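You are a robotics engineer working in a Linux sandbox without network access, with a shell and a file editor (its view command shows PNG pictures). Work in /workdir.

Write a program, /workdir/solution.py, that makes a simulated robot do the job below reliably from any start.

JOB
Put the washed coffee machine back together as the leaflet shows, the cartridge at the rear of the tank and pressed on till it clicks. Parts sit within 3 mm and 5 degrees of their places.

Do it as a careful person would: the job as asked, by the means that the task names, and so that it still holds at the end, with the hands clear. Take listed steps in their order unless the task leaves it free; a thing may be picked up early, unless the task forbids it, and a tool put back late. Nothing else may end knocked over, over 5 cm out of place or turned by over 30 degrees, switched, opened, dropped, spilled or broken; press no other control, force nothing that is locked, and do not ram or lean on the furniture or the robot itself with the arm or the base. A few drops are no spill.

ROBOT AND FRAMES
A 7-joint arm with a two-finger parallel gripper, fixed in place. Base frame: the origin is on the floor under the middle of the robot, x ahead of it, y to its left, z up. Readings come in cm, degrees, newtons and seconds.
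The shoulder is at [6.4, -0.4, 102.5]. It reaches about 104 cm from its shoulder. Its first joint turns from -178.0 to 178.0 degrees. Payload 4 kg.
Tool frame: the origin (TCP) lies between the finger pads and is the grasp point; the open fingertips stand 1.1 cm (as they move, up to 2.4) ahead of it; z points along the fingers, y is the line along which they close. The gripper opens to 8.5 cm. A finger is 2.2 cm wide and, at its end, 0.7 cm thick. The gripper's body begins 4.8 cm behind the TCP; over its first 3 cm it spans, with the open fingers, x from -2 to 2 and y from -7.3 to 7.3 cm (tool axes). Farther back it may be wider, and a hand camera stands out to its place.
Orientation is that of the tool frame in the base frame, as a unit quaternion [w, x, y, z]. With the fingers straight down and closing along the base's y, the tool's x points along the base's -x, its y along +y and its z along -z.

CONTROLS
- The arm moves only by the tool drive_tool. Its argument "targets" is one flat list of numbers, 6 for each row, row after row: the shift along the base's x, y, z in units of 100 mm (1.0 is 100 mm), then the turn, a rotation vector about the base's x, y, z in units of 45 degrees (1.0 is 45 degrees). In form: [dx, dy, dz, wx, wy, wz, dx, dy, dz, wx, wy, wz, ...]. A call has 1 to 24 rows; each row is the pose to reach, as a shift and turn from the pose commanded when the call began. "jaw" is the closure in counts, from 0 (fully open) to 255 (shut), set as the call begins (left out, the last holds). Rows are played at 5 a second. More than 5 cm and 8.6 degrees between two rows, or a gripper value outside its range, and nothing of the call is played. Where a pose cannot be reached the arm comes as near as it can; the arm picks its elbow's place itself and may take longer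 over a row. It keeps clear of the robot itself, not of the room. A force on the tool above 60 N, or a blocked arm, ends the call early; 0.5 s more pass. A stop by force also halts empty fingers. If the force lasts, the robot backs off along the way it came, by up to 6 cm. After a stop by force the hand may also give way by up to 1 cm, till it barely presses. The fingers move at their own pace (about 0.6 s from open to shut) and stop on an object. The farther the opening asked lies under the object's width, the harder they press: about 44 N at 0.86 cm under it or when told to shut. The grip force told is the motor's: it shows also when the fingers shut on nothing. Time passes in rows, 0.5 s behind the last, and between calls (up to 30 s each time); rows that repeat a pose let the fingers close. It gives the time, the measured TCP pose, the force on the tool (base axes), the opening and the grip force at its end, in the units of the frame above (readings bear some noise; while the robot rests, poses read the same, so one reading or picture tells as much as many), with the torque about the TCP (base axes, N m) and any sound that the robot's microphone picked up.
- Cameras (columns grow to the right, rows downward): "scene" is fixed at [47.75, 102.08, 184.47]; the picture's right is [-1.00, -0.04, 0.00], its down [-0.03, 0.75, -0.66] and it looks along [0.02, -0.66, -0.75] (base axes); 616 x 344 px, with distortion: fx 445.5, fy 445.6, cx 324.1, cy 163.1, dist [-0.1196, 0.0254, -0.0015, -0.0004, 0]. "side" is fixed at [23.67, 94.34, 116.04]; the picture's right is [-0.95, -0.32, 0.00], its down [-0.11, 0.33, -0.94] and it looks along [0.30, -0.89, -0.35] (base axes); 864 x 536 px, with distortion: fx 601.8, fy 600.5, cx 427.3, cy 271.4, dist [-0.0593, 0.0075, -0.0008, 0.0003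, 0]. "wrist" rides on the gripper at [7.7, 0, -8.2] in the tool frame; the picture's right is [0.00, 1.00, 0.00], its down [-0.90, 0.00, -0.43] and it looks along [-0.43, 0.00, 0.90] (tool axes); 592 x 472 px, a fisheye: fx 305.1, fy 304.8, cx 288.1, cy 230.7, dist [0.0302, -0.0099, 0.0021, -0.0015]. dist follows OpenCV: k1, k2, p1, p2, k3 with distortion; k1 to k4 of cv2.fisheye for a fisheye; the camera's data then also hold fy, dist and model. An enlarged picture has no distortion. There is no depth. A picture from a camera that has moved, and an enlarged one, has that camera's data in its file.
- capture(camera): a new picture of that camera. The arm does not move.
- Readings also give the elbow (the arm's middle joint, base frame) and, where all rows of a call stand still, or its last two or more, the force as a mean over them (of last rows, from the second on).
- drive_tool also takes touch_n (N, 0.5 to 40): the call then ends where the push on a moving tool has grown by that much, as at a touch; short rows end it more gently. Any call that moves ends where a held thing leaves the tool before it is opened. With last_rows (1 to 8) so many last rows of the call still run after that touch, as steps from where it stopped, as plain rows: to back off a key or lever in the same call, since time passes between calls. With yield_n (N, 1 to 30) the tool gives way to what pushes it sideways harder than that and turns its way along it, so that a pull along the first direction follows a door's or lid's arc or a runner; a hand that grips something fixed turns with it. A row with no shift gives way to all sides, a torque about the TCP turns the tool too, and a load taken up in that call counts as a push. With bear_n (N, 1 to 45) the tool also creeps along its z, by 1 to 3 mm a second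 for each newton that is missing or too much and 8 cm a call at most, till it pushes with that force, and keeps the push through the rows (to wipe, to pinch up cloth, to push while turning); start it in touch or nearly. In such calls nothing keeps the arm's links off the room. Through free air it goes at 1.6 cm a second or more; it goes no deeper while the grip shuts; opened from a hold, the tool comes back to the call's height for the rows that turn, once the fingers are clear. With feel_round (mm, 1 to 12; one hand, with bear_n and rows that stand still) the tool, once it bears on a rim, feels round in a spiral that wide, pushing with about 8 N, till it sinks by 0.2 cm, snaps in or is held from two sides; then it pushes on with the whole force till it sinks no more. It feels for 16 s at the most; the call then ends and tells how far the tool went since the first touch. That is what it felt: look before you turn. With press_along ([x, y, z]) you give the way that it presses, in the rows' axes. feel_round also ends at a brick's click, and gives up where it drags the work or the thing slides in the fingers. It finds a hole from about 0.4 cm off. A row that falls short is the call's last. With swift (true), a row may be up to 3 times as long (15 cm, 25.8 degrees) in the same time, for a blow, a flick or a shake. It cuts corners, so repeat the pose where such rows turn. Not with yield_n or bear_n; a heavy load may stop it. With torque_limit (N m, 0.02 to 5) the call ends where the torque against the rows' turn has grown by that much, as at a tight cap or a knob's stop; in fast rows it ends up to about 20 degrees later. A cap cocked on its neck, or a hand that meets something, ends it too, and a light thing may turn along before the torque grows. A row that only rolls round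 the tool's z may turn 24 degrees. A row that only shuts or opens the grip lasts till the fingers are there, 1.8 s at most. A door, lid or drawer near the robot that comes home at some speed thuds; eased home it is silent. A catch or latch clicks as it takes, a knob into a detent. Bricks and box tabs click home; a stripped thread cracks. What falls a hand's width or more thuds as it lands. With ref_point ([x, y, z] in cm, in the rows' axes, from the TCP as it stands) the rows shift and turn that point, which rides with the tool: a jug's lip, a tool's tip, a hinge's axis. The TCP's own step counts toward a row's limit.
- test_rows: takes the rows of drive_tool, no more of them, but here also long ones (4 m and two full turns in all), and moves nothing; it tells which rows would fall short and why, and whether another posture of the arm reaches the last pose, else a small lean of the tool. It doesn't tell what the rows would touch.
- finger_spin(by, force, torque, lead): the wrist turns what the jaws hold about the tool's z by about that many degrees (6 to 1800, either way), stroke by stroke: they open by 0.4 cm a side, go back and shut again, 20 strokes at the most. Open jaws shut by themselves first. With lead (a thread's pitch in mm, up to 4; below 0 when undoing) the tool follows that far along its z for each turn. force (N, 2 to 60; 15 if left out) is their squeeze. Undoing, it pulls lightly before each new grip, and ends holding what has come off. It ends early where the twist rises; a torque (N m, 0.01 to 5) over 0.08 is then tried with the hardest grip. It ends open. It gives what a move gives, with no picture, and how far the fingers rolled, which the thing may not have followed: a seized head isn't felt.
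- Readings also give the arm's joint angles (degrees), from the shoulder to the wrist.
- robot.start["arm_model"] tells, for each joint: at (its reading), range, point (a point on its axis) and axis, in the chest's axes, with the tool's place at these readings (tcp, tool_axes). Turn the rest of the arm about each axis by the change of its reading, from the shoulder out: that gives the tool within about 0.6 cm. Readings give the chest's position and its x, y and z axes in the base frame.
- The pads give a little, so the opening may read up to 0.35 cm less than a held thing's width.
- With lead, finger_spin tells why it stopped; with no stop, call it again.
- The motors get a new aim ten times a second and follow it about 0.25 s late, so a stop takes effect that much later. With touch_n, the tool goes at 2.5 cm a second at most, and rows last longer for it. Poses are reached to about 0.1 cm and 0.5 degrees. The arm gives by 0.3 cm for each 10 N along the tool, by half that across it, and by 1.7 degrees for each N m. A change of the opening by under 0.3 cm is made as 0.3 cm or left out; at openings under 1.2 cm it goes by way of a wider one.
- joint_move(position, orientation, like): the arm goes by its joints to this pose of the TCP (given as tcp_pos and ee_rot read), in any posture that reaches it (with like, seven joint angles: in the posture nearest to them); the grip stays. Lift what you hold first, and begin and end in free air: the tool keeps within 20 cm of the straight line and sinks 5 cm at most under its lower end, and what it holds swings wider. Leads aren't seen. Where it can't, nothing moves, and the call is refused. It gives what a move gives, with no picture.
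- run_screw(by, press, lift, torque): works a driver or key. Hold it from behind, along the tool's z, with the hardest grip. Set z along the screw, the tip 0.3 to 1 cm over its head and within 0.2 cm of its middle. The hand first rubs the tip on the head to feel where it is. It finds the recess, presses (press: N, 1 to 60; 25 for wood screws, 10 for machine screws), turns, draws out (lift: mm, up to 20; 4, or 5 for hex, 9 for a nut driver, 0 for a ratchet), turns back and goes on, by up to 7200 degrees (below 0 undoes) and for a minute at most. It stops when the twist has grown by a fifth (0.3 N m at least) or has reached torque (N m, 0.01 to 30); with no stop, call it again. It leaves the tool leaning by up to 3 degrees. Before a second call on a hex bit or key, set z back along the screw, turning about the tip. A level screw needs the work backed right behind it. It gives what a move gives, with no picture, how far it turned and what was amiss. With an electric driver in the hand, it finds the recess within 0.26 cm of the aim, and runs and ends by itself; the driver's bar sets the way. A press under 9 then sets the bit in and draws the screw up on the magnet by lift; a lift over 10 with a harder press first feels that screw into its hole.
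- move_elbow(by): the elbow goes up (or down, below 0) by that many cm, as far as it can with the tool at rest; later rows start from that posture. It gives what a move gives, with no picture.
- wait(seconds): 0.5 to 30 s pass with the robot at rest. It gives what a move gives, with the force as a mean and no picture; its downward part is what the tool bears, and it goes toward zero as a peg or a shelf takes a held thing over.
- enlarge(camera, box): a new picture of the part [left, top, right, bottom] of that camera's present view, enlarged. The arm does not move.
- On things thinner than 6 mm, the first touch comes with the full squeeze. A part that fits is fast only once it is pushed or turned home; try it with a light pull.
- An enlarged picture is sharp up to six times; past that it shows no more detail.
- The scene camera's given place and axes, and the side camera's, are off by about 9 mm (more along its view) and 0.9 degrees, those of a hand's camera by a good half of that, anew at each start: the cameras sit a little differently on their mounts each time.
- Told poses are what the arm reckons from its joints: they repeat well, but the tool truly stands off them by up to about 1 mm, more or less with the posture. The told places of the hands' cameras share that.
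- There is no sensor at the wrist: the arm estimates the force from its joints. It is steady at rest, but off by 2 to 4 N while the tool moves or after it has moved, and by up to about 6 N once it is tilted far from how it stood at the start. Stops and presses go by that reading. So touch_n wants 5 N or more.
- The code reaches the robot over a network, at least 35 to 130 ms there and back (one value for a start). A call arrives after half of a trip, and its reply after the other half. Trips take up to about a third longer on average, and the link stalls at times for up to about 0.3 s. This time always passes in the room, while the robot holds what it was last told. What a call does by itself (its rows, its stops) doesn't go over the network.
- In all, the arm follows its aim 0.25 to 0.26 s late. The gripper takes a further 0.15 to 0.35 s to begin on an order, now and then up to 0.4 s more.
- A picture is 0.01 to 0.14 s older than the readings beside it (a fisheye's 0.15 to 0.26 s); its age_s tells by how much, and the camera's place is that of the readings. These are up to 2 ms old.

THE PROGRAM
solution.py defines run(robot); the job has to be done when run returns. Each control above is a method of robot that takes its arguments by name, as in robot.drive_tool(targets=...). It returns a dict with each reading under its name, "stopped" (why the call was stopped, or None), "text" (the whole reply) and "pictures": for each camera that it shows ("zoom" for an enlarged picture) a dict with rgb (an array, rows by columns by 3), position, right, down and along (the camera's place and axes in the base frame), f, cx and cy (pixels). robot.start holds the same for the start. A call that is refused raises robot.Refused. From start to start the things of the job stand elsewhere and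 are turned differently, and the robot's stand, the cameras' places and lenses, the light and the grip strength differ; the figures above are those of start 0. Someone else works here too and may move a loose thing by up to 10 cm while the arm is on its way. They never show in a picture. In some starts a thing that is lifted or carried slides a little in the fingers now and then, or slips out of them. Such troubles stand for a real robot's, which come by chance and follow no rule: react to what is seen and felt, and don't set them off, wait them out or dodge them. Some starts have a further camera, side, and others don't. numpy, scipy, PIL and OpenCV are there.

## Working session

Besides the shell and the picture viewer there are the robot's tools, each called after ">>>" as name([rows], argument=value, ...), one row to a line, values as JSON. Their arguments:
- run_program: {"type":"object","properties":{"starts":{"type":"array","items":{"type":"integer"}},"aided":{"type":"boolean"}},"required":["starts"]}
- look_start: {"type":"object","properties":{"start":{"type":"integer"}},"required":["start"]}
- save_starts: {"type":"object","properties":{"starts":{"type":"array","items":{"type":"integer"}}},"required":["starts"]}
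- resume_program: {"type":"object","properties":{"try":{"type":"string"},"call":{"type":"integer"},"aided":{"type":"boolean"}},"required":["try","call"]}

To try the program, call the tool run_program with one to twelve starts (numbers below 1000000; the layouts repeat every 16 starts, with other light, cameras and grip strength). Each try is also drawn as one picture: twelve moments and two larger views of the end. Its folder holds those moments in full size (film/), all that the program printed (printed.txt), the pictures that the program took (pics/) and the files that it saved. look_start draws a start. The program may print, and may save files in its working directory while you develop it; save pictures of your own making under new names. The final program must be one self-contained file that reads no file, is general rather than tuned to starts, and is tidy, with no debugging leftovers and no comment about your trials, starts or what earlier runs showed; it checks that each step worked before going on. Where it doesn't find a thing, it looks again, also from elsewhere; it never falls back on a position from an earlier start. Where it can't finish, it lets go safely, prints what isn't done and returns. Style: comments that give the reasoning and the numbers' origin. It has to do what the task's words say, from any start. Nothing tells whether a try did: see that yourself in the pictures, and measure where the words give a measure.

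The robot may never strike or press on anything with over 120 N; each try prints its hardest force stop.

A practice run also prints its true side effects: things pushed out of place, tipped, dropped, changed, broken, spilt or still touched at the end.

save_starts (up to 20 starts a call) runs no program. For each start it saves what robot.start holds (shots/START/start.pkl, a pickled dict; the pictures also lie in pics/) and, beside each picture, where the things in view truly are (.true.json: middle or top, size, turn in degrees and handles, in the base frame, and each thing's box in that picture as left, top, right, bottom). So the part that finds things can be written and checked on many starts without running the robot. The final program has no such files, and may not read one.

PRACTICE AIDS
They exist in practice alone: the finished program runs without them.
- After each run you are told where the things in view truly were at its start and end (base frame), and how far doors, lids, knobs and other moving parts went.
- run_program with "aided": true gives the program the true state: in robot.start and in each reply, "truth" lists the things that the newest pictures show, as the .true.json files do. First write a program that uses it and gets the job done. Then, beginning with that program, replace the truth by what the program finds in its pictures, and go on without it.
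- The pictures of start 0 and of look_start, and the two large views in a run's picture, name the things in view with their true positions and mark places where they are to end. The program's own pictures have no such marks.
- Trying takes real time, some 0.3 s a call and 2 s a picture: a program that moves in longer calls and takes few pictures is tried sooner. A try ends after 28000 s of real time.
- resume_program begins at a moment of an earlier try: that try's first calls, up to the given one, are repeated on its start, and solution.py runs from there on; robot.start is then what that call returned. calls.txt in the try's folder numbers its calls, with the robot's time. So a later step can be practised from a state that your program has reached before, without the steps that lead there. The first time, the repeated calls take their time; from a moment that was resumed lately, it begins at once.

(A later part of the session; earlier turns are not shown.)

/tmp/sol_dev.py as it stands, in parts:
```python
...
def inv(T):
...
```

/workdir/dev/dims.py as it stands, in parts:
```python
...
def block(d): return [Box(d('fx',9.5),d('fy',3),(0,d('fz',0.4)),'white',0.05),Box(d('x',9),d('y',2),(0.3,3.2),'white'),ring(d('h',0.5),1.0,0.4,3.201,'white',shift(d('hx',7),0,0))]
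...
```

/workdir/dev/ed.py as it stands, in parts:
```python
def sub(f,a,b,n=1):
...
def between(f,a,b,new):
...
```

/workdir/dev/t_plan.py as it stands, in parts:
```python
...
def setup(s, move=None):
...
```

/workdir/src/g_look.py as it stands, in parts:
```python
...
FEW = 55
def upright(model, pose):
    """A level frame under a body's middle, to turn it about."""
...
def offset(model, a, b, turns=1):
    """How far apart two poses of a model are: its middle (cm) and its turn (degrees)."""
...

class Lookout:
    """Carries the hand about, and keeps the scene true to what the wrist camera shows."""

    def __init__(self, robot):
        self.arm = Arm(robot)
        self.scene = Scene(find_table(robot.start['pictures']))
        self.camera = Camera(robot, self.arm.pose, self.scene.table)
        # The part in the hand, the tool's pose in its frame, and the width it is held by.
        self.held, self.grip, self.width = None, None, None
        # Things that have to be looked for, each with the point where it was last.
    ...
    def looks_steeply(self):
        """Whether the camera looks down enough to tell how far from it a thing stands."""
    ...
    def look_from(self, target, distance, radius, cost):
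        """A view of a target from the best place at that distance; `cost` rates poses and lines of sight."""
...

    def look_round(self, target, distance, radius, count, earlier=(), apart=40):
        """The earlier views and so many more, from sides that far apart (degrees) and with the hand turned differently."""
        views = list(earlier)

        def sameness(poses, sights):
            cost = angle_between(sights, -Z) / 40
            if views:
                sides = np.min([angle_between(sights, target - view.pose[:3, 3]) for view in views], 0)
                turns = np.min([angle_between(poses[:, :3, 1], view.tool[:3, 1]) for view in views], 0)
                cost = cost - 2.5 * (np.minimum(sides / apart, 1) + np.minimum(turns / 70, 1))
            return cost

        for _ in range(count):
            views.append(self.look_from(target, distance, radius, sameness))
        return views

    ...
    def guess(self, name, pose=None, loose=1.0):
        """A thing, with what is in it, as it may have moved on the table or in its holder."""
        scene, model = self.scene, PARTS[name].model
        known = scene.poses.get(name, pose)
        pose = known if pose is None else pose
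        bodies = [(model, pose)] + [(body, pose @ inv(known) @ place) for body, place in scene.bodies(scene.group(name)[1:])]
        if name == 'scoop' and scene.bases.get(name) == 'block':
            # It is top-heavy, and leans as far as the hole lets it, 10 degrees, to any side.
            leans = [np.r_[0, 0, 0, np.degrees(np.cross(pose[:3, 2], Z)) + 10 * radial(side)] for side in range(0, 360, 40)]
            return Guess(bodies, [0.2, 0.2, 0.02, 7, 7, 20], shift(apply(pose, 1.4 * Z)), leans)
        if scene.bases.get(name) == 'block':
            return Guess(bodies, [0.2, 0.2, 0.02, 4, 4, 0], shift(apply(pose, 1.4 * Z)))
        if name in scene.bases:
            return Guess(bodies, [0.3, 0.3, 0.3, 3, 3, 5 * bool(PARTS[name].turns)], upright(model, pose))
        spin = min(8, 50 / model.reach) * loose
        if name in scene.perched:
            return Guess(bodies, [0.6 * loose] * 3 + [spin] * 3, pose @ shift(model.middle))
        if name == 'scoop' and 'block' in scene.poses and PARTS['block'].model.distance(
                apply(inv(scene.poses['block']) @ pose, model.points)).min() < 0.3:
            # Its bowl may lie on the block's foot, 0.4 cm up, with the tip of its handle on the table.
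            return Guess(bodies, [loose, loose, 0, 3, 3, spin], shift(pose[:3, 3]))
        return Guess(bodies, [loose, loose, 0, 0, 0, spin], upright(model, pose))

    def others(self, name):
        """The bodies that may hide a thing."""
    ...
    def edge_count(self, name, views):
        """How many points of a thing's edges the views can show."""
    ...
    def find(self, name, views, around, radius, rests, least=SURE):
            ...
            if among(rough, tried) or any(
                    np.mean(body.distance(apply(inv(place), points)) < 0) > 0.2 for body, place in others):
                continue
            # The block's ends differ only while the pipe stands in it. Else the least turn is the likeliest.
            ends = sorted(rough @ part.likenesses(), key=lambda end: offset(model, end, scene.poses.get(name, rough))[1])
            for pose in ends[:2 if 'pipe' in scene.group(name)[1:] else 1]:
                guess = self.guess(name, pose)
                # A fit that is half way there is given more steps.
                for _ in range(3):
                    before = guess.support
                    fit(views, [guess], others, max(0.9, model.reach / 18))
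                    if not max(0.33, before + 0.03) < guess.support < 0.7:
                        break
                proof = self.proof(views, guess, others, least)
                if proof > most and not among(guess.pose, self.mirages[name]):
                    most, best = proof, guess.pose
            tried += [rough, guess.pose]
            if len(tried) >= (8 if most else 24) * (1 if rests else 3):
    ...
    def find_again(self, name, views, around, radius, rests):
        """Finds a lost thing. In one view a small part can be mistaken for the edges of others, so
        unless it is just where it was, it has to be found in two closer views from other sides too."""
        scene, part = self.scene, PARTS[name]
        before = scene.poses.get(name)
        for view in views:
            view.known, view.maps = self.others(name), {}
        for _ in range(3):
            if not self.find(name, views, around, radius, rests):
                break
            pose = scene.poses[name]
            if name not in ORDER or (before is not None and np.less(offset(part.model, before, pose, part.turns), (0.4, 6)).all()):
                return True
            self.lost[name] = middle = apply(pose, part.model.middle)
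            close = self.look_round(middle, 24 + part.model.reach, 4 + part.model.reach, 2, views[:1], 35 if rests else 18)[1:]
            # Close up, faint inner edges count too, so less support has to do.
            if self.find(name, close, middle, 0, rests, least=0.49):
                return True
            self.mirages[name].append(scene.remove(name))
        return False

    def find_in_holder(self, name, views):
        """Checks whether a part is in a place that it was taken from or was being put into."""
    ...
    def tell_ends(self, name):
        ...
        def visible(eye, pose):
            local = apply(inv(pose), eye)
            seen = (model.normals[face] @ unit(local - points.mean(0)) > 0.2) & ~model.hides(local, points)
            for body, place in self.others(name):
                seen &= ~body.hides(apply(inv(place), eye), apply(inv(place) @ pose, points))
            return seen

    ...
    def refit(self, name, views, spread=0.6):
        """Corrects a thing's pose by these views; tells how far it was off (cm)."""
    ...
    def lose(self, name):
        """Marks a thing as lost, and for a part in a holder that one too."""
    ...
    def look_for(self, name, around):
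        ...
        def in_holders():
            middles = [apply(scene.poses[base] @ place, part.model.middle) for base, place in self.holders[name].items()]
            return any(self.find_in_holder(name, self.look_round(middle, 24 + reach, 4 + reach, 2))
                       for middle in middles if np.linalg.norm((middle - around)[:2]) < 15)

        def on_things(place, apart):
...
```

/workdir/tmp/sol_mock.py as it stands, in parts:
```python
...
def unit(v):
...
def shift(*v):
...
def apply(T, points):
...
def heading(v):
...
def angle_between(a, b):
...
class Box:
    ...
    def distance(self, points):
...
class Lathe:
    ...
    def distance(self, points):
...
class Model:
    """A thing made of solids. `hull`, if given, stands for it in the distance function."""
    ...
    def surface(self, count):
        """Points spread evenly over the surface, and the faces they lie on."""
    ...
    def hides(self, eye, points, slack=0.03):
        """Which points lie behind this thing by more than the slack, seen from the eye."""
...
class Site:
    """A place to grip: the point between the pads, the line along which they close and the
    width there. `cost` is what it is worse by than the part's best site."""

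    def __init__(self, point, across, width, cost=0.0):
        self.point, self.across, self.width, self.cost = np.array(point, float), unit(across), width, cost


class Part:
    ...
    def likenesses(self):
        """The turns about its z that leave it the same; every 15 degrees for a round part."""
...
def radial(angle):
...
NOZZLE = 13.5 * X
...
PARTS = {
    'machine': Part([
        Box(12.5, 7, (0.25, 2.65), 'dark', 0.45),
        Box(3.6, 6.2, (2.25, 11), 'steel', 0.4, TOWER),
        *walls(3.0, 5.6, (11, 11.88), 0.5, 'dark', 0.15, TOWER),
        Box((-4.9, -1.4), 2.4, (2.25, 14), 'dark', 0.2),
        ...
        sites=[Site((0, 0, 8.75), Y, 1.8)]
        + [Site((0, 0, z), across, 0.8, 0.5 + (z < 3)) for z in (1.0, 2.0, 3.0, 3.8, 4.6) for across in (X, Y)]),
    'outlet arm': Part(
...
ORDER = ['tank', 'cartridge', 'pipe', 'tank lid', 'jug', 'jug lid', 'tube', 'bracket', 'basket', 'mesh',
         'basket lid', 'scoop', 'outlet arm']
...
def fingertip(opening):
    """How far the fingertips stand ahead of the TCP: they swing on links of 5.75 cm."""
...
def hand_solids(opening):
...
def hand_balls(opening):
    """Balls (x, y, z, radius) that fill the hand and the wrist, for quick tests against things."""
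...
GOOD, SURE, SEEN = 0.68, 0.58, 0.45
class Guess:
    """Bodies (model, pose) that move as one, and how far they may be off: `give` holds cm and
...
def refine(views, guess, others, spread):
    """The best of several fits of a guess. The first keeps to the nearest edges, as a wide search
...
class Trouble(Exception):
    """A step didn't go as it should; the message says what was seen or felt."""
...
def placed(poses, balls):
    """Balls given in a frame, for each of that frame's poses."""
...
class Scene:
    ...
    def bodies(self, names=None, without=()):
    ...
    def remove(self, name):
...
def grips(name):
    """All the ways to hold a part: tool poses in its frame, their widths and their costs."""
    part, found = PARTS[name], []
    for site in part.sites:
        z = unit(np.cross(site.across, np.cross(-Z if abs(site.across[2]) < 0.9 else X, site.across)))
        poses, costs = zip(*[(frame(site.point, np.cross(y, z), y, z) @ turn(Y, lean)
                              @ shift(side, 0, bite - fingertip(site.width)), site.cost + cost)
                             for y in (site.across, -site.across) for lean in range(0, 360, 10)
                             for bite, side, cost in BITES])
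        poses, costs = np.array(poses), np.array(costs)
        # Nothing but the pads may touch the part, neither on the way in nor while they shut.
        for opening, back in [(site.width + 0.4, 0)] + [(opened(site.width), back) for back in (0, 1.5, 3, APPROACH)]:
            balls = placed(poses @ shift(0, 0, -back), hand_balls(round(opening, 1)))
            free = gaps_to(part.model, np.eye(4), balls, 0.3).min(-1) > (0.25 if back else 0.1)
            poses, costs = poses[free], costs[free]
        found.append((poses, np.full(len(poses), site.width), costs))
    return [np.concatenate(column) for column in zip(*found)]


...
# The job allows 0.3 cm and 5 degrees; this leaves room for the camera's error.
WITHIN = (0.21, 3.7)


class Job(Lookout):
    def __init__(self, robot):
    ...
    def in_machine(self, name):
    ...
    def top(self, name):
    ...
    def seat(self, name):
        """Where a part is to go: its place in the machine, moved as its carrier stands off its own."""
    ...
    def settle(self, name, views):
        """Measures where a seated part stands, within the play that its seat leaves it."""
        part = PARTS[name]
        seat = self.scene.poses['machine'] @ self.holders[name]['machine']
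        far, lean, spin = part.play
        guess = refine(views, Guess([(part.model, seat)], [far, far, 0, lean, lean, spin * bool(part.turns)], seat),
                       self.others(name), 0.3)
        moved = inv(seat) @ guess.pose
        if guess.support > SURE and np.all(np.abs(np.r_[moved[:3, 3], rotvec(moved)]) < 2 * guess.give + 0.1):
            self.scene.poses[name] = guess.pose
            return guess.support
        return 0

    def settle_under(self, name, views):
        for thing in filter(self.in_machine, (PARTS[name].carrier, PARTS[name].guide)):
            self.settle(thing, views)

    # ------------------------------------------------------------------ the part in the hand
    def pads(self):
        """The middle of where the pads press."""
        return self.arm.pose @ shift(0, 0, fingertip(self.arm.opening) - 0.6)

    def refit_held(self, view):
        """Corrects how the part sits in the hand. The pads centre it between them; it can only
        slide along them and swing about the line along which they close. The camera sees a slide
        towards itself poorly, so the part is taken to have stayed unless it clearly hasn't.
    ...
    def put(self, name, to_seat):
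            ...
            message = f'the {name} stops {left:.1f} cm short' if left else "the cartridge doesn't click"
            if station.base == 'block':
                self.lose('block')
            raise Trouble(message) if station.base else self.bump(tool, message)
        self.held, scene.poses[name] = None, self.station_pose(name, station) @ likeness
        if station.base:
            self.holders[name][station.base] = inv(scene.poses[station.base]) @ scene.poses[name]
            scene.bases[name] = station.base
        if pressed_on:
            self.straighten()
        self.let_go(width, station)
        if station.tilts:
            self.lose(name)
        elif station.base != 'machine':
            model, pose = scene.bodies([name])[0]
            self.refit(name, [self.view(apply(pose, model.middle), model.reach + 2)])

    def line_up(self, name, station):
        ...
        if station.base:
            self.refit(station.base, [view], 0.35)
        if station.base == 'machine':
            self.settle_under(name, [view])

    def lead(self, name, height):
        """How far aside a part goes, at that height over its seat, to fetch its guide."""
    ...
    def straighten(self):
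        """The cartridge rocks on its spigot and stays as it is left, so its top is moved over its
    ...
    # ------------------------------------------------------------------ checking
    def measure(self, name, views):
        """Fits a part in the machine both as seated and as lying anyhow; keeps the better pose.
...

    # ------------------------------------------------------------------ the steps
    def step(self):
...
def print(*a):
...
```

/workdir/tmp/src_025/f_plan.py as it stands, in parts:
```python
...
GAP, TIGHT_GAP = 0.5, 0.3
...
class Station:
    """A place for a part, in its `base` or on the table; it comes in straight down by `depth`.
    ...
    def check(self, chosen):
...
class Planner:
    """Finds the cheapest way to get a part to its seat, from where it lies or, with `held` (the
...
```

```bash
cd /workdir; for r in runs/02[345]_*; do echo "== $r"; grep -E "< take scoop|< next_step" $r/log.txt | grep -B1 "< take scoop" | grep -v "^--" | sed 's/; machine.*//; s/  */ /g' | cut -c1-170 | awk '/next_step/{sub(/.*grips/,"");g=$0;next}{sub(/.*scoop:/,"");split(g,a,"/"); print "   ",a[1], "|", $0}'; done 2>/dev/null | head -120
```

```text
== runs/023_start1009
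     [ 0. -0.5 1. ]a0w0.8 |  d[-0.02 0. 0. ] yaw 0.2 tilt 90.0/90
     [0. 0.04 3.85]a180w0.8 |  d[0.03 0.07 0. ] yaw -0.1 tilt 89.9/90
     [0. 0. 8.25]a-90w1.8 |  d[0.03 0.1 0.02] yaw -0.1 tilt 7.6/7
== runs/023_start1012
     [ 0. -0.34 0.33]a0w0.8 |  d[-0.02 0.02 0.12] yaw -0.1 tilt 86.9/87
     [0. 0.17 3.87]a0w0.8 |  d[-0.04 -0.02 0.04] yaw -0.2 tilt 90.0/90
     [0. 0. 8.25]a90w1.8 |  d[-0.04 -0.11 -0.07] yaw 0.5 tilt 11.2/11
== runs/023_start1013
== runs/023_start1015
     [0. 0.04 3.85]a0w0.8 |  d[-0.03 -0. -0.03] yaw -0.1 tilt 90.1/90
     [0. 0. 8.25]a-90w1.8 |  d[-0.12 -0.06 -0.04] yaw -0.3 tilt 8.1/8
== runs/023_start1022
     [0. 0.04 3.85]a180w0.8 |  d[-0.03 -0.04 0.06] yaw 0.1 tilt 90.1/90
     [0. 0. 8.25]a-90w1.8 |  d[-0.03 -0.09 0.06] yaw -0.4 tilt 7.7/7
== runs/023_start1023
     [ 0. -0.5 3. ]a0w0.8 |  d[-0.04 -0.02 0.07] yaw 0.5 tilt 89.8/90
     [0. 0.17 3.87]a180w0.8 |  d[ 0.03 -0.01 -0.15] yaw 0.3 tilt 93.8/98
     [0. 0. 6.75]a90w1.8 |  d[-0.09 0. 0.05] yaw -0.1 tilt 11.1/11
     [-0.35 0. 6.78]a90w1.8 |  d[-0.88 -0.34 0.21] yaw -2.9 tilt 17.4/11
== runs/023_start1027
     [0. 0.17 3.87]a0w0.8 |  d[-0.04 -0.01 -0.01] yaw -0.4 tilt 90.1/90
     [0. 0. 8.25]a-90w1.8 |  d[-0.03 0.02 -0.07] yaw 0.2 tilt 10.8/11
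== runs/023_start1030
     [0. 0.04 3.85]a0w0.8 |  d[-0.04 -0.01 0.03] yaw 0.1 tilt 89.6/90
     [0. 0. 8.25]a-90w1.8 |  d[ 0.03 -0.04 0.09] yaw -0.1 tilt 8.2/8
== runs/023_start1034
     [ 0. -0.22 3.88]a0w0.8 |  d[-0.14 0.09 0.03] yaw -0.2 tilt 89.9/90
     [0. 0. 8.25]a-90w1.8 |  d[-0.13 0.05 0.02] yaw 0.5 tilt 8.1/8
== runs/023_start1037
     [ 0. -0.34 2.33]a0w0.8 |  d[-0.04 -0.14 0.09] yaw -0.2 tilt 89.8/90
     [0. 0.04 3.85]a180w0.8 |  d[0.1 0.05 0.06] yaw 0.5 tilt 90.0/90
     [0. 0. 8.25]a90w1.8 |  d[-0.03 -0.01 0.1 ] yaw 0.2 tilt 11.1/11
== runs/024_start1029
     [ 0. -0.09 3.86]a0w0.8 |  d[ 0.12 -0.01 -0. ] yaw -0.0 tilt 90.0/90
     [0. 0. 8.25]a-90w1.8 |  d[ 0.04 -0.06 -0.04] yaw 0.3 tilt 9.2/10
== runs/024_start1031
     [0. 0.04 3.85]a0w0.8 |  d[-0.03 0.03 0.02] yaw -0.3 tilt 90.1/90
     [0. 0. 8.25]a-90w1.8 |  d[0.02 0.02 0.04] yaw -0.8 tilt 11.1/11
== runs/024_start1032
     [ 0. -0.22 3.88]a180w0.8 |  d[0.07 0.11 0.02] yaw 0.3 tilt 89.9/90
     [0. 0. 8.25]a-90w1.8 |  d[ 0.08 -0. 0.02] yaw -0.4 tilt 0.1/0
== runs/024_start1033
     [ 0. -0.34 3.67]a180w0.8 |  d[-0.09 0. 0.2 ] yaw 0.4 tilt 89.9/90
     [0. 0.17 3.87]a0w0.8 |  d[-0.1 0.14 0.15] yaw -0.0 tilt 89.5/90
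     [0. 0. 8.25]a-90w1.8 |  d[-0.09 -0.08 0.17] yaw -0.5 tilt 10.7/11
== runs/024_start1035
     [ 0. -0.09 3.86]a180w0.8 |  d[ 0.05 -0. -0.06] yaw -0.4 tilt 89.9/90
     [0. 0. 8.25]a90w1.8 |  d[ 0.04 -0.05 -0.05] yaw -0.4 tilt 10.9/11
     [0. 0.17 3.87]a0w0.8 |  d[-0.03 -0.09 0.02] yaw -0.4 tilt 89.9/90
     [0. 0. 8.25]a90w1.8 |  d[0.05 0.02 0.02] yaw 0.6 tilt 11.0/11
== runs/024_start1036
     [ 0. -0.34 2.33]a180w0.8 |  d[-0.03 0.01 -0.03] yaw -0.7 tilt 86.1/86
     [0. 0. 8.25]a-90w1.8 |  d[-0. -0.05 -0.12] yaw 0.3 tilt 2.6/2
== runs/024_start1038
     [0. 0.04 3.85]a180w0.8 |  d[-0.07 -0.04 0.07] yaw -0.4 tilt 90.0/90
     [0. 0. 8.25]a-90w1.8 |  d[ 0.01 -0.1 0.03] yaw -0.1 tilt 7.7/8
== runs/024_start1039
     [ 0. -0.5 3. ]a0w0.8 |  d[-0.02 -0.07 0.06] yaw 0.4 tilt 89.8/90
     [0. 0.17 3.87]a180w0.8 |  d[-0.06 0.09 -0.03] yaw -0.2 tilt 89.7/90
     [0. 0. 6.75]a90w1.8 |  d[-0.02 -0.06 0.04] yaw -0.3 tilt 11.3/11
     [0. 0. 6.75]a90w1.8 |  d[-0.08 -0.12 -0.01] yaw -0.2 tilt 8.6/9
     [ 0. -0.39 3.82]a180w0.8 |  d[0. 0.02 0.07] yaw 0.4 tilt 0.7/0
== runs/024_start1040
     [0. 0.17 3.87]a0w0.8 |  d[ 0. 0.04 -0.06] yaw 0.2 tilt 89.9/90
     [0. 0. 8.25]a-90w1.8 |  d[-0.02 -0.05 -0.02] yaw 0.4 tilt 11.0/11
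== runs/024_start1041
     [ 0. -0.5 1. ]a0w0.8 |  d[-0.06 -0.01 -0. ] yaw 0.4 tilt 89.8/90
     [0. 0.04 3.85]a180w0.8 |  d[ 0.04 -0.03 -0.01] yaw -0.4 tilt 90.0/90
     [0. 0. 8.25]a90w1.8 |  d[-0.12 -0. -0.09] yaw 0.1 tilt 8.6/8
     [0. 0.5 3. ]a0w0.8 |  d[0.01 0.08 0.04] yaw 0.3 tilt 72.5/73
== runs/025_start1042
     [0. 0.17 3.87]a0w0.8 |  d[-0.05 -0.03 -0.06] yaw 0.2 tilt 89.9/90
     [0. 0. 8.25]a-90w1.8 |  d[-0.13 0.12 -0.03] yaw 0.4 tilt 10.5/10
== runs/025_start1043
     [0. 0.17 3.87]a0w0.8 |  d[-0.08 -0.03 0.18] yaw -0.8 tilt 89.9/90
     [0. 0. 8.25]a-90w1.8 |  d[-0.05 -0.05 0.08] yaw 0.3 tilt 10.9/11
== runs/025_start1044
     [ 0. -0.21 0.15]a0w0.8 |  d[0.02 0.03 0.08] yaw 0.1 tilt 87.3/87
     [0. 0.17 3.87]a0w0.8 |  d[ 0.08 -0.02 -0.07] yaw -0.4 tilt 89.8/90
     [0. 0. 8.25]a-90w1.8 |  d[ 0.02 0.02 -0.15] yaw 0.1 tilt 10.9/11
== runs/025_start1045
     [ 0. -0.09 3.86]a0w0.8 |  d[-0.03 -0. 0.11] yaw 0.2 tilt 90.0/90
     [0. 0. 8.25]a-90w1.8 |  d[-0.06 -0.07 0.01] yaw 0.2 tilt 11.1/11
== runs/025_start1046
     [0. 0.04 3.85]a0w0.8 |  d[-0.07 0.05 0. ] yaw -0.3 tilt 90.0/90
     [0. 0. 8.25]a-90w1.8 |  d[-0.02 0.1 -0.07] yaw -0.3 tilt 11.2/11
== runs/025_start1047
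     [0. 0.04 3.85]a0w0.8 |  d[ 0.03 0.01 -0.08] yaw 0.4 tilt 89.9/90
     [0. 0. 8.25]a-90w1.8 |  d[-0.01 -0. -0.01] yaw 0.6 tilt 10.2/10
== runs/025_start1049
     [ 0. -0.34 3.67]a180w0.8 |  d[ 0.01 -0.1 0.13] yaw 0.4 tilt 89.8/90
     [0. 0.17 3.87]a0w0.8 |  d[ 0.04 -0.04 0.12] yaw -0.4 tilt 92.9/97
     [0. 0. 8.25]a-90w1.8 |  d[ 0.07 -0.11 0.15] yaw -0.5 tilt 11.2/11
== runs/025_start1051
     [0. 0.17 3.87]a0w0.8 |  d[-0.05 -0.01 -0.07] yaw 0.2 tilt 89.9/90
     [0. 0. 8.25]a-90w1.8 |  d[ 0.05 0.01 -0.08] yaw -0.3 tilt 7.9/8
== runs/025_start1055
     [ 0. -0.5 3. ]a0w0.8 |  d[ 0.03 -0. -0.24] yaw -0.0 tilt 89.8/90
     [0. 0.17 3.87]a0w0.8 |  d[ 0.15 0.01 -0.11] yaw -0.2 tilt 89.6/90
     [0.35 0. 6.78]a-90w1.8 |  d[ 0.03 -0.04 -0.23] yaw -0.3 tilt 11.3/11
     [ 0. -0.39 3.82]a180w0.8 |  d[ 0.03 -0.07 -0.24] yaw -38.3 tilt 5.6/8
== runs/025_start1057
```

```bash
cd /workdir/dev; cat t_lineup.py | head -40; cat > t_margin.py <<'E'
from t_lineup import *
part=PARTS['scoop']; poses,widths,costs=grips('scoop')
pts=part.model.surface(6000)[0]; bowl=pts[(pts[:,2]>6)&(np.hypot(pts[:,0],pts[:,1])>0.45)]
hand=Model(hand_solids(0.8)[:12])
def margin(p): return hand.distance(apply(inv(p),bowl)).min()
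tips=np.array([apply(p,(0,0,fingertip(w))) for p,w in zip(poses,widths)])
for want in [(0,-0.39,3.82),(0,0.17,3.87),(0,0.04,3.85),(0,-0.22,3.88),(0,-0.09,3.86),(0,-0.34,3.67),(0,-0.5,3)]:
    for i in np.flatnonzero(np.linalg.norm(tips-want,axis=1)<0.015):
        print(want, 'z',poses[i][:3,2].round(2),'x',poses[i][:3,0].round(2),'cost',costs[i],'margin %.2f'%margin(poses[i]))
m=np.array([margin(p) if w<1 else 9 for p,w in zip(poses,widths)])
print(len(m),[(t,(m<t).sum()) for t in (0,0.1,0.2,0.3,0.5)])
E
python3 t_margin.py
```

```text
"""relative error (held part vs machine) at line-ups, with variants of the machine's z give"""
from t_route import *
import re
def job_of(d,s):
    r=R(); r.start=d['start']; job=Job(r); job.scene.poses={k:frame(p[:3,3],*p[:3,:3].T) for k,p in s['poses'].items()}; job.scene.bases=dict(s['bases']); job.scene.table[:]=s['table']; job.camera.mount=s['mount']
    job.held,job.grip,job.width,job.lost=s['held'],s['grip'],s['width'],dict(s['lost']); vars(job).update(s['extra'])
    job.arm.pose,job.arm.angles,job.arm.opening=s['tool'],s['angles'],s['opening']; return job
if __name__=='__main__':
  rows=[]
  for run in sorted(glob.glob('/workdir/runs/01[67]_*')+glob.glob('/workdir/runs/02*')):
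    if not os.path.exists(run+'/shots.pkl'): continue
    d=pickle.load(open(run+'/shots.pkl','rb')); L=open(run+'/log.txt').read().split('\n')
    ns=[int(L[i+1].split('view')[1]) for i,l in enumerate(L) if '> line_up' in l and 'view' in L[i+1] and any('refit machine' in x for x in L[i:i+30])]
    for n in ns:
        v,s,nx=getview(d,n)
        if not s['held'] or 'coffee machine' not in s['fresh']: continue
        T={TRUTH_NAMES.get(k):t for k,t in s['things'].items() if k in s['fresh']}
        if s['held'] not in T: continue
        job=job_of(d,s); v.camera=job.camera; name=s['held']
        if np.linalg.norm((job.in_hand()[0][1]-job.seat(name))[:2,3])>1.5: continue
        job.grip=nx['grip'] if nx['held']==name else s['grip']
        model,pose=job.in_hand()[0]; eh=apply(pose,model.middle)-T[name]['centre']
        M=shift(T['machine']['centre'])@turn(Z,T['machine']['yaw'])@shift(-PARTS['machine'].model.middle-[0,0.2,-0.125])
        out=[]
        for gz,gt in ((0,0),(0.02,0),(0.1,0),(0.1,0.3)):
            g=job.guess('machine',loose=0.5); g.give[2]=gz; g.give[3:5]=gt
            g=refine([v],g,job.others('machine'),0.35)
            em=apply(g.pose,PARTS[name].seat[:3,3]+model.middle)-apply(M,PARTS[name].seat[:3,3]+model.middle)
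            out.append(eh-em)
        slant=angle_between(v.pose[:3,2],-Z)
        rows.append((slant,name,run.split('/')[-1],n,np.array(out)))
  pickle.dump(rows,open('/workdir/tmp/lineup.pkl','wb'))
  for lo,hi in ((0,25),(25,40),(40,55),(55,70),(70,120)):
    E=np.array([r[4] for r in rows if lo<=r[0]<hi])
    if len(E): print(lo,hi,len(E),'xy rms',np.sqrt((E[...,:2]**2).sum(-1).mean(0)),'p90',np.percentile(np.linalg.norm(E[...,:2],axis=-1),90,axis=0),'z',E[...,2].mean(0),E[...,2].std(0))
(0, -0.39, 3.82) z [ 0.    0.64 -0.77] x [0.   0.77 0.64] cost 2.5 margin 0.03
(0, -0.39, 3.82) z [ 0.    0.64 -0.77] x [ 0.   -0.77 -0.64] cost 2.5 margin 0.03
(0, 0.17, 3.87) z [ 0.   -0.64 -0.77] x [ 0.    0.77 -0.64] cost 1.8 margin 0.15
(0, 0.17, 3.87) z [ 0.   -0.64 -0.77] x [ 0.   -0.77  0.64] cost 1.8 margin 0.15
(0, 0.04, 3.85) z [ 0.   -0.77 -0.64] x [ 0.    0.64 -0.77] cost 1.8 margin 0.51
(0, 0.04, 3.85) z [ 0.   -0.77 -0.64] x [ 0.   -0.64  0.77] cost 1.8 margin 0.51
(0, -0.22, 3.88) z [ 0.   -0.94 -0.34] x [ 0.    0.34 -0.94] cost 1.8 margin 1.11
(0, -0.22, 3.88) z [ 0.   -0.94 -0.34] x [ 0.   -0.34  0.94] cost 1.8 margin 1.11
(0, -0.09, 3.86) z [0.   0.87 0.5 ] x [ 0.   -0.5   0.87] cost 2.5 margin 1.34
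(0, -0.09, 3.86) z [0.   0.87 0.5 ] x [ 0.    0.5  -0.87] cost 2.5 margin 1.34
(0, -0.09, 3.86) z [ 0.   -0.87 -0.5 ] x [ 0.    0.5  -0.87] cost 1.8 margin 0.84
(0, -0.09, 3.86) z [ 0.   -0.87 -0.5 ] x [ 0.   -0.5   0.87] cost 1.8 margin 0.84
(0, -0.34, 3.67) z [ 0.   -0.98  0.17] x [ 0.   -0.17 -0.98] cost 1.8 margin 1.53
(0, -0.34, 3.67) z [ 0.   -0.98  0.17] x [0.   0.17 0.98] cost 1.8 margin 1.53
(0, -0.5, 3) z [ 0. -1.  0.] x [ 0. -0. -1.] cost 1.2 margin 2.07
(0, -0.5, 3) z [ 0. -1. -0.] x [ 0. -0.  1.] cost 1.2 margin 2.07
5892 [(0, np.int64(78)), (0.1, np.int64(170)), (0.2, np.int64(298)), (0.3, np.int64(408)), (0.5, np.int64(682))]
```

```bash
cd /workdir; W=170 ./lg 025_start1044 0 2000 'enlarge|capture|fit |travel| \. ' | tail -32; cat dev/ed.py; sed -n 1,60p dev/t_plan.py
```

```text
[ 641 1161.2] > measure outlet arm
[ 641 1161.2] > settle outlet arm
[ 641 1161.2] < settle 0.7891709214592862 outlet arm: d[ 0.09 -0.11 -0.05] yaw -0.5 tilt 0.7/1 (0.2s)
[ 641 1161.2] < measure (np.float64(0.7891709214592862), np.True_) outlet arm: d[ 0.09 -0.11 -0.05] yaw -0.5 tilt 0.7/1 (0.3s)
[ 641 1161.2] < sits True outlet arm: d[ 0.09 -0.11 -0.05] yaw -0.5 tilt 0.7/1 (3.4s)
[ 641 1161.2] > review
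[ 644 1167.3] view 644
[ 647 1171.3] view 647
[ 651 1177.8] view 651
[ 651 1177.8] > measure tank lid
[ 651 1177.8] > settle tank lid
[ 651 1177.8] < settle 0.7567339578000332 tank lid: d[ 0.03 0.01 -0.01] yaw 0.1 tilt 0.0/0 (0.1s)
[ 651 1177.8] < measure (np.float64(0.7567339578000332), np.True_) tank lid: d[ 0.03 0.01 -0.01] yaw 0.1 tilt 0.0/0 (0.3s)
[ 651 1177.8] > measure jug
[ 651 1177.8] > settle jug
[ 651 1177.8] < settle 0.641237948837724 jug: d[-0.03 0.23 -0.05] yaw -0.4 tilt 0.0/0 (0.7s)
[ 651 1177.8] < measure (np.float64(0.7569797347513122), np.False_) jug: d[-0.12 0.24 0.15] yaw -0.2 tilt 0.8/0 (0.8s)
[ 651 1177.8] > measure bracket
[ 651 1177.8] > settle bracket
[ 651 1177.8] < settle 0.6777593217890645 bracket: d[-0.05 -0.02 0.08] yaw -0.9 tilt 0.8/1 (0.7s)
[ 651 1177.8] < measure (np.float64(0.6777593217890645), np.True_) bracket: d[-0.05 -0.02 0.08] yaw -0.9 tilt 0.8/1 (0.9s)
[ 651 1177.8] > measure basket lid
[ 651 1177.8] > settle basket lid
[ 651 1177.8] < settle 0.6794477809104147 basket lid: d[ 0.06 0.11 -0.05] yaw 0.0 tilt 0.8/1 (0.7s)
[ 651 1177.8] < measure (np.float64(0.7693936637782368), np.True_) basket lid: d[0.01 0.09 0.1 ] yaw 0.0 tilt 1.9/1 (0.8s)
[ 651 1177.8] > measure outlet arm
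[ 651 1177.8] > settle outlet arm
[ 651 1177.8] < settle 0.7804389103302337 outlet arm: d[ 0.06 -0.07 -0.01] yaw -0.5 tilt 0.2/1 (0.1s)
[ 651 1177.8] < measure (np.float64(0.7804389103302337), np.True_) outlet arm: d[ 0.06 -0.07 -0.01] yaw -0.5 tilt 0.2/1 (0.2s)
[ 651 1177.8] PRINT Not done: jug.
[ 653 1177.8] PRINT OFF: 
[ 653 1177.8] PRINT calls 653 time 1177.8 cpu 176
def sub(f,a,b,n=1):
    p='/workdir/src/'+f.removesuffix('.py')+'.py'; s=open(p).read(); assert s.count(a)==n,(f,a,s.count(a)); open(p,'w').write(s.replace(a,b))
def between(f,a,b,new):
    p='/workdir/src/'+f.removesuffix('.py')+'.py'; s=open(p).read(); i=s.index(a); j=s.index(b,i) if b else len(s); open(p,'w').write(s[:i]+new+s[j:])
from data import *
from f_plan import *
class R: pass
def setup(s, move=None):
    r=R(); r.start=pickle.load(open(f'/workdir/shots/{s}/start.pkl','rb')); arm=Arm(r)
    pics=r.start['pictures']; scene=Scene(find_table(pics))
    scene.poses=start_truth(s); scene.bases={'pipe':'block','tube':'block'}
    scene.poses['leaflet']=pickle.load(open('/workdir/dev/leaflets.pkl','rb')).get(s%16, scene.table@shift(22,20,0))
    if move is not None: scene.poses['machine']=shift(*move[:2],0)@scene.poses['machine']@turn(Z,move[2])
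    return arm,scene
def describe(pl):
    out=[]
    for st,g in pl.path:
        w=st.cost[:,g].argmin(); T=st.tool(w,g)
        out.append(f"{st.base or 't'}[{angle_between(T[:3,2],-Z):.0f}{'r%d'%st.ways[w][1] if st.ways[w][1] else ''}{'f%.1f'%st.ways[w][2] if st.ways[w][2] else ''} c{st.cost[w,g]:.1f}]")
    gs=[g for _,g in pl.path[::2]]
    return ' '.join(out)+' grips '+' '.join(f'z{apply(pl.grips[g],(0,0,2))[2]:.1f}a{heading(pl.grips[g][:3,1]):.0f}w{pl.widths[g]:.1f}/c{pl.costs[g]:.1f}' for g in gs)
if __name__=='__main__':
    t=time.time(); print({n:len(grips(n)[0]) for n in ORDER}, time.time()-t)
    for s in map(int,sys.argv[1:]):
        arm,scene=setup(s); print('=====',s,[n for n in PARTS if n not in scene.poses])
        for n in ORDER:
            if n not in scene.poses: continue
            t=time.time(); seat=scene.poses['machine']@PARTS[n].seat
            pl=Planner(arm,scene,n)
            try: pl.next_step(seat); print(f'  {n:11s} {pl.total:5.1f} {time.time()-t:4.1f}s',describe(pl))
            except Trouble as e: print('  FAIL',e,round(time.time()-t,1))
            scene.remove(n); scene.poses[n]=seat; scene.bases[n]='machine'
```

```bash
cd /workdir/dev; cp -r ../src ../tmp/src_026pre; cat > /tmp/e1.py <<'E'
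from ed import *
# scoop: room for the bowl
sub('b_parts','''    width there. `cost` is what it is worse by than the part's best site."""

    def __init__(self, point, across, width, cost=0.0):
        self.point, self.across, self.width, self.cost = np.array(point, float), unit(across), width, cost
''','''    width there. `cost` is what it is worse by than the part's best site. `headroom` (cm) is kept
    free over the pads, where something stands out that they would twist the part by."""

    def __init__(self, point, across, width, cost=0.0, headroom=0.0):
        self.point, self.across, self.width = np.array(point, float), unit(across), width
        self.cost, self.headroom = cost, headroom
''')
sub('b_parts',"Site((0, 0, z), across, 0.8, 0.5 + (z < 3)) for z","Site((0, 0, z), across, 0.8, 0.5 + (z < 3), 0.35) for z")
sub('f_plan',"balls = placed(poses @ shift(0, 0, -back), hand_balls(round(opening, 1)))","balls = placed(shift(0, 0, site.headroom) @ poses @ shift(0, 0, -back), hand_balls(round(opening, 1)))")
# scoop may be turned anyhow in its holders
sub('g_look','''        if name == 'scoop' and scene.bases.get(name) == 'block':
            # It is top-heavy, and leans as far as the hole lets it, 10 degrees, to any side.
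            leans = [np.r_[0, 0, 0, np.degrees(np.cross(pose[:3, 2], Z)) + 10 * radial(side)] for side in range(0, 360, 40)]
            return Guess(bodies, [0.2, 0.2, 0.02, 7, 7, 20], shift(apply(pose, 1.4 * Z)), leans)
''','''        if name == 'scoop' and name in scene.bases:
            # Its round handle lets it turn anyhow. It is top-heavy, and leans to any side as far as its
            # hole lets it: by 10 degrees in the block.
            lean = 10 if scene.bases[name] == 'block' else 0
            upright_again = np.degrees(np.cross(pose[:3, 2], Z))
            likely = [np.r_[0, 0, 0, upright_again + lean * radial(side)] for side in range(0, 360 if lean else 1, 40)]
            likely += [np.r_[0, 0, 0, upright_again * (not lean) + spin * Z] for spin in np.outer(range(30, 181, 30), (1, -1)).flat]
            give = [0.2, 0.2, 0.02, 7, 7, 20] if lean else [0.2, 0.2, 0.3, 3, 3, 20]
            return Guess(bodies, give, shift(apply(pose, 1.4 * Z)), likely)
''')
# views that show the part
sub('g_look','''    def look_round(self, target, distance, radius, count, earlier=(), apart=40):
        """The earlier views and so many more, from sides that far apart (degrees) and with the hand turned differently."""
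        views = list(earlier)

        def sameness(poses, sights):
            cost = angle_between(sights, -Z) / 40
''','''    def in_sight(self, eye, points, name):
        """Which of these points of a thing no other thing hides from that eye."""
        return ~np.any([model.hides(*(apply(inv(pose), spots) for spots in (eye, points))) for model, pose in self.others(name)], 0)

    def look_round(self, target, distance, radius, count, earlier=(), apart=40, of=None):
        """The earlier views and so many more, from sides that far apart (degrees) and with the hand turned
        differently. With `of`, a part's name and pose, they are from where other things hide little of it."""
        views = list(earlier)

        def sameness(poses, sights):
            cost = angle_between(sights, -Z) / 40
            if of:
                points = apply(of[1], PARTS[of[0]].model.surface(60)[0])
                cost = cost + 6 * lack(sights, lambda way: self.in_sight(target - distance * way, points, of[0]).sum())
''')
sub('g_look','''class Lookout:
''','''def lack(sights, count):
    """For each line of sight, by what share `count` of it falls short of the best line's."""
    ways, index = np.unique(np.round(sights, 2), axis=0, return_inverse=True)
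    counts = np.array([count(way) for way in ways])
    return (1 - counts / max(counts.max(), 1))[index]


class Lookout:
''')
between('g_look','''            seen = (model.normals[face] @ unit(local''','''        for _ in range(3):
            view = self.look_from(middle, distance''','''            facing = model.normals[face] @ unit(local - points.mean(0)) > 0.2
            return facing & ~model.hides(local, points) & self.in_sight(eye, apply(pose, points), name)

        def hidden(poses, sights):
            again = sum(angle_between(sights, middle - eye) < 15 for eye in eyes)
            return 3 * again + 6 * lack(sights, lambda way: min(
                visible(middle - distance * way, pose @ end).sum() for end in (np.eye(4), flip)))

''')
sub('g_look','''            middles = [apply(scene.poses[base] @ place, part.model.middle) for base, place in self.holders[name].items()]
            return any(self.find_in_holder(name, self.look_round(middle, 24 + reach, 4 + reach, 2))
                       for middle in middles if np.linalg.norm((middle - around)[:2]) < 15)
''','''            poses = [scene.poses[base] @ place for base, place in self.holders[name].items()]
            return any(self.find_in_holder(name, self.look_round(apply(pose, part.model.middle), 24 + reach, 4 + reach, 2, of=(name, pose)))
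                       for pose in poses if np.linalg.norm((pose[:3, 3] - around)[:2]) < 15)
''')
sub('g_look','''            close = self.look_round(middle, 24 + part.model.reach, 4 + part.model.reach, 2, views[:1], 35 if rests else 18)[1:]
''','''            reach = part.model.reach
            close = self.look_round(middle, 24 + reach, 4 + reach, 2, views[:1], 35 if rests else 18, (name, pose))[1:]
''')
# checking
sub('h_job','''WITHIN = (0.21, 3.7)
''','''WITHIN = (0.21, 3.7)
# These parts' seats leave them no room to be off to the side, once they are down.
SNUG = ('tank', 'pipe', 'tank lid', 'bracket', 'basket', 'scoop', 'outlet arm')
''')
sub('h_job','''        far, lean, spin = part.play
''','''        far, lean, spin = part.play
        if name == 'pipe' and self.in_machine('tank lid'):
            # The hole in the lid holds it upright.
            lean /= 4
''')
between('h_job','''    def settle_under(self''','''    # ------------------------------------------------------------------ the part in the hand''','')
sub('h_job','''        if station.base == 'machine':
            self.settle_under(name, [view])
''','''        if station.base == 'machine':
            for thing in filter(self.in_machine, (PARTS[name].carrier, PARTS[name].guide)):
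                self.settle(thing, [view])
''')
sub('h_job','''        if pressed_on:
            self.straighten()
''','''        if pressed_on:
            self.straighten()
        if name == 'tank lid' and self.in_machine(name):
            scene.poses['pipe'] = self.seat('pipe')
''')
between('h_job','''    def measure(self''','''    # ------------------------------------------------------------------ the steps''','''    def measure(self, name, views, leeway=0.0):
        """Fits a part in the machine both as seated and as lying anyhow; keeps the better pose.
        Returns its support and whether it is in its place, give or take that `leeway` (cm)."""
        part, scene, target = PARTS[name], self.scene, self.target(name)
        support = self.settle(name, views)
        free = refine(views, self.guess(name), self.others(name), 0.5)
        # With more freedom a fit always does a little better, the more so the fewer edges it has.
        if free.support > max(support + 0.05 + 8 / (free.count + 10), SEEN):
            support, scene.poses[name] = free.support, free.pose
        pose = scene.poses[name]
        # The nozzle goes half a centimetre into the lid's knob, unless it stands on the rim.
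        if name == 'outlet arm' and (self.top('basket lid') - apply(pose, NOZZLE))[2] < 0.25 - leeway:
            return support, False
        miss = apply(pose, part.model.middle) - apply(target, part.model.middle)
        far = np.linalg.norm(miss * ([0.4, 0.4, 1] if name in SNUG else 1))
        angle = min(offset(part.model, pose, target @ likeness, part.turns)[1] for likeness in part.likenesses())
        return support, far < WITHIN[0] + leeway and angle < WITHIN[1]

    def sits(self, name):
        """Whether a part sits well: by a look from where the hand is or, in doubt, from all round."""
        model, pose = self.scene.bodies([name])[0]
        views = [self.view(apply(pose, model.middle), model.reach + 2)]
        support, placed_well = self.measure(name, views)
        if not (placed_well and support > GOOD and self.looks_steeply() and self.edge_count(name, views) > FEW):
            views = self.look_round(apply(pose, model.middle + model.half * Z), 26, model.reach + 4, 3, of=(name, pose))
            # One view tells little about depth, so what it has made of the pose is dropped.
            self.scene.poses[name] = pose
            self.refit('machine', views)
            support, placed_well = self.measure(name, views)
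        if support < SEEN:
            self.lose(name)
            raise Trouble(f'the {name} is not in its seat')
        return placed_well and (name != 'cartridge' or self.clicked)

    def review(self):
        """Looks the machine over from three sides, for parts that have come out of place. From that far,
        the camera's error is larger."""
        views = self.look_round(apply(self.scene.poses['machine'], 13 * Z), 34, 17, 3)
        self.refit('machine', views)
        seated = list(filter(self.in_machine, ORDER))
        # A part that is mostly covered by now can't be judged again.
        for name in [name for name in seated if name in self.checked and self.edge_count(name, views) > FEW * len(views)]:
            support, placed_well = self.measure(name, views, leeway=0.15)
            self.checked[name] &= placed_well
            if support < SEEN:
                self.lose(name)
            elif not placed_well and name in ('scoop', seated[-1]):
                # With nothing on top of it, it can still be set right.
                del self.checked[name]
        self.bumped = False

''')
E
PYTHONPATH=. python3 /tmp/e1.py && python3 t_margin.py | tail -12; python3 t_plan.py 15 6 3 7 11 9 13 2>&1 | grep -E "=====|scoop|FAIL"
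```

```text
(0, 0.04, 3.85) z [ 0.   -0.77 -0.64] x [ 0.   -0.64  0.77] cost 1.8 margin 0.51
(0, -0.22, 3.88) z [ 0.   -0.94 -0.34] x [ 0.    0.34 -0.94] cost 1.8 margin 1.11
(0, -0.22, 3.88) z [ 0.   -0.94 -0.34] x [ 0.   -0.34  0.94] cost 1.8 margin 1.11
(0, -0.09, 3.86) z [0.   0.87 0.5 ] x [ 0.   -0.5   0.87] cost 2.5 margin 1.34
(0, -0.09, 3.86) z [0.   0.87 0.5 ] x [ 0.    0.5  -0.87] cost 2.5 margin 1.34
(0, -0.09, 3.86) z [ 0.   -0.87 -0.5 ] x [ 0.    0.5  -0.87] cost 1.8 margin 0.84
(0, -0.09, 3.86) z [ 0.   -0.87 -0.5 ] x [ 0.   -0.5   0.87] cost 1.8 margin 0.84
(0, -0.34, 3.67) z [ 0.   -0.98  0.17] x [ 0.   -0.17 -0.98] cost 1.8 margin 1.53
(0, -0.34, 3.67) z [ 0.   -0.98  0.17] x [0.   0.17 0.98] cost 1.8 margin 1.53
(0, -0.5, 3) z [ 0. -1.  0.] x [ 0. -0. -1.] cost 1.2 margin 2.07
(0, -0.5, 3) z [ 0. -1. -0.] x [ 0. -0.  1.] cost 1.2 margin 2.07
5552 [(0, np.int64(28)), (0.1, np.int64(48)), (0.2, np.int64(98)), (0.3, np.int64(156)), (0.5, np.int64(342))]
{'tank': 2880, 'cartridge': 2390, 'pipe': 1926, 'tank lid': 1296, 'jug': 2638, 'jug lid': 1124, 'tube': 1162, 'bracket': 2978, 'basket': 158, 'mesh': 1314, 'basket lid': 918, 'scoop': 5552, 'outlet arm': 3379} 10.290178537368774
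===== 15 []
  scoop        18.7 53.4s t[11r-4 c3.3] block[80f1.0 c4.4] block[10 c0.0] machine[13r8f2.0 c4.8] grips z3.8a180w0.8/c2.5 z8.5a-90w1.8/c0.7
===== 6 []
  scoop        13.7  3.2s t[40 c2.5] block[50f1.0 c2.5] block[0 c0.0] machine[0f2.0 c3.2] grips z4.1a0w0.8/c1.8 z8.7a-90w1.8/c0.7
===== 3 []
  scoop        12.4  2.4s t[50 c3.1] block[40f0.5 c1.2] block[0 c0.0] machine[0f2.0 c2.7] grips z4.2a0w0.8/c1.8 z8.7a-90w1.8/c0.7
===== 7 []
  scoop        12.4  2.8s t[30 c1.3] block[60f1.0 c3.0] block[0 c0.0] machine[0f2.0 c2.6] grips z4.1a180w0.8/c1.8 z8.7a-90w1.8/c0.7
===== 11 []
  scoop        12.4  2.3s t[50 c3.1] block[40f0.5 c1.2] block[0 c0.0] machine[0f2.0 c2.6] grips z4.2a0w0.8/c1.8 z8.7a-90w1.8/c0.7
===== 9 []
  scoop        18.4  5.1s t[10 c0.8] t[10 c1.0] t[40 c1.6] block[50f1.0 c2.1] block[0 c0.0] machine[0f2.0 c2.6] grips z3.6a180w0.8/c1.8 z4.1a180w0.8/c1.8 z8.7a-90w1.8/c0.7
===== 13 []
  scoop        18.9  6.3s t[10 c2.1] t[10 c0.8] t[50 c1.9] block[40f0.5 c1.2] block[0 c0.0] machine[0f2.0 c2.6] grips z2.4a0w0.8/c1.8 z4.2a0w0.8/c1.8 z8.7a-90w1.8/c0.7
```

```bash
cd /workdir/dev; cat > t_sc15.py <<'E'
from t_plan import *
import f_plan, b_parts
part=PARTS['scoop']
part.sites=[Site((0,0,8.75),Y,1.8)]+[Site((0,0,z),a,0.8,0.5) for z in np.arange(3.6,5.0,0.2) for a in (X,Y)]
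pts=part.model.surface(6000)[0]; bowl=pts[(pts[:,2]>6)&(np.hypot(pts[:,0],pts[:,1])>0.45)]
hand=Model(hand_solids(0.8)[:12])
def margin(p): return hand.distance(apply(inv(p),bowl)).min()
for s in map(int,sys.argv[1:]):
    arm,scene=setup(s)
    for n in ORDER[:-2]:
        scene.remove(n); scene.poses[n]=scene.poses['machine']@PARTS[n].seat; scene.bases[n]='machine'
    pl=Planner(arm,scene,'scoop'); pl.gap,pl.rolls=GAP,[0]
    st=Station(pl,scene.poses['machine']@part.seat,'machine',part.depth); st.check(np.flatnonzero(~st.checked))
    c=st.cost.min(0)+pl.costs
    print('==',s,scene.poses['machine'][:3,3],heading(scene.poses['machine'][:3,0]))
    for g in np.argsort(c)[:14]:
        if np.isfinite(c[g]):
            p=pl.grips[g]; print(apply(p,(0,0,fingertip(pl.widths[g]))).round(2),'z',p[:3,2].round(2),'x',p[:3,0].round(2),'w',pl.widths[g],'grip %.1f st %.1f'%(pl.costs[g],st.cost[:,g].min()),'fall',st.ways[st.cost[:,g].argmin()][2],'margin %.2f'%margin(p))
E
python3 t_sc15.py 15
```

```text
== 15 [79.1  17.2  73.88] -1.0
[ 0.   -0.39  3.82] z [ 0.    0.64 -0.77] x [ 0.   -0.77 -0.64] w 0.8 grip 2.5 st 2.4 fall 0.0 margin 0.03
[ 0.   -0.39  3.82] z [ 0.    0.64 -0.77] x [0.   0.77 0.64] w 0.8 grip 2.5 st 2.4 fall 0.0 margin 0.03
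[ 0.   -0.04  4.05] z [ 0.    0.77 -0.64] x [0.   0.64 0.77] w 0.8 grip 1.8 st 3.2 fall 0.0 margin -0.02
[ 0.   -0.17  3.07] z [ 0.    0.64 -0.77] x [ 0.   -0.77 -0.64] w 0.8 grip 1.8 st 3.3 fall 0.5 margin 0.21
[ 0.   -0.17  3.07] z [ 0.    0.64 -0.77] x [0.   0.77 0.64] w 0.8 grip 1.8 st 3.3 fall 0.5 margin 0.21
[ 0.   -0.39  3.62] z [ 0.    0.64 -0.77] x [ 0.   -0.77 -0.64] w 0.8 grip 2.5 st 2.6 fall 0.0 margin 0.16
[ 0.   -0.39  3.62] z [ 0.    0.64 -0.77] x [0.   0.77 0.64] w 0.8 grip 2.5 st 2.6 fall 0.0 margin 0.16
[ 0.   -0.39  3.22] z [ 0.    0.64 -0.77] x [ 0.   -0.77 -0.64] w 0.8 grip 2.5 st 2.8 fall 0.5 margin 0.41
[ 0.   -0.39  3.22] z [ 0.    0.64 -0.77] x [0.   0.77 0.64] w 0.8 grip 2.5 st 2.8 fall 0.5 margin 0.41
[ 0.   -0.39  3.42] z [ 0.    0.64 -0.77] x [ 0.   -0.77 -0.64] w 0.8 grip 2.5 st 2.9 fall 0.0 margin 0.29
[ 0.   -0.39  3.42] z [ 0.    0.64 -0.77] x [0.   0.77 0.64] w 0.8 grip 2.5 st 2.9 fall 0.0 margin 0.29
[ 0.   -0.04  4.05] z [ 0.    0.77 -0.64] x [ 0.   -0.64 -0.77] w 0.8 grip 1.8 st 3.7 fall 0.0 margin -0.02
[ 0.   -0.39  3.02] z [ 0.    0.64 -0.77] x [ 0.   -0.77 -0.64] w 0.8 grip 2.5 st 3.1 fall 0.5 margin 0.43
[ 0.   -0.39  2.82] z [ 0.    0.64 -0.77] x [ 0.   -0.77 -0.64] w 0.8 grip 2.5 st 3.1 fall 1.0 margin 0.43
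```

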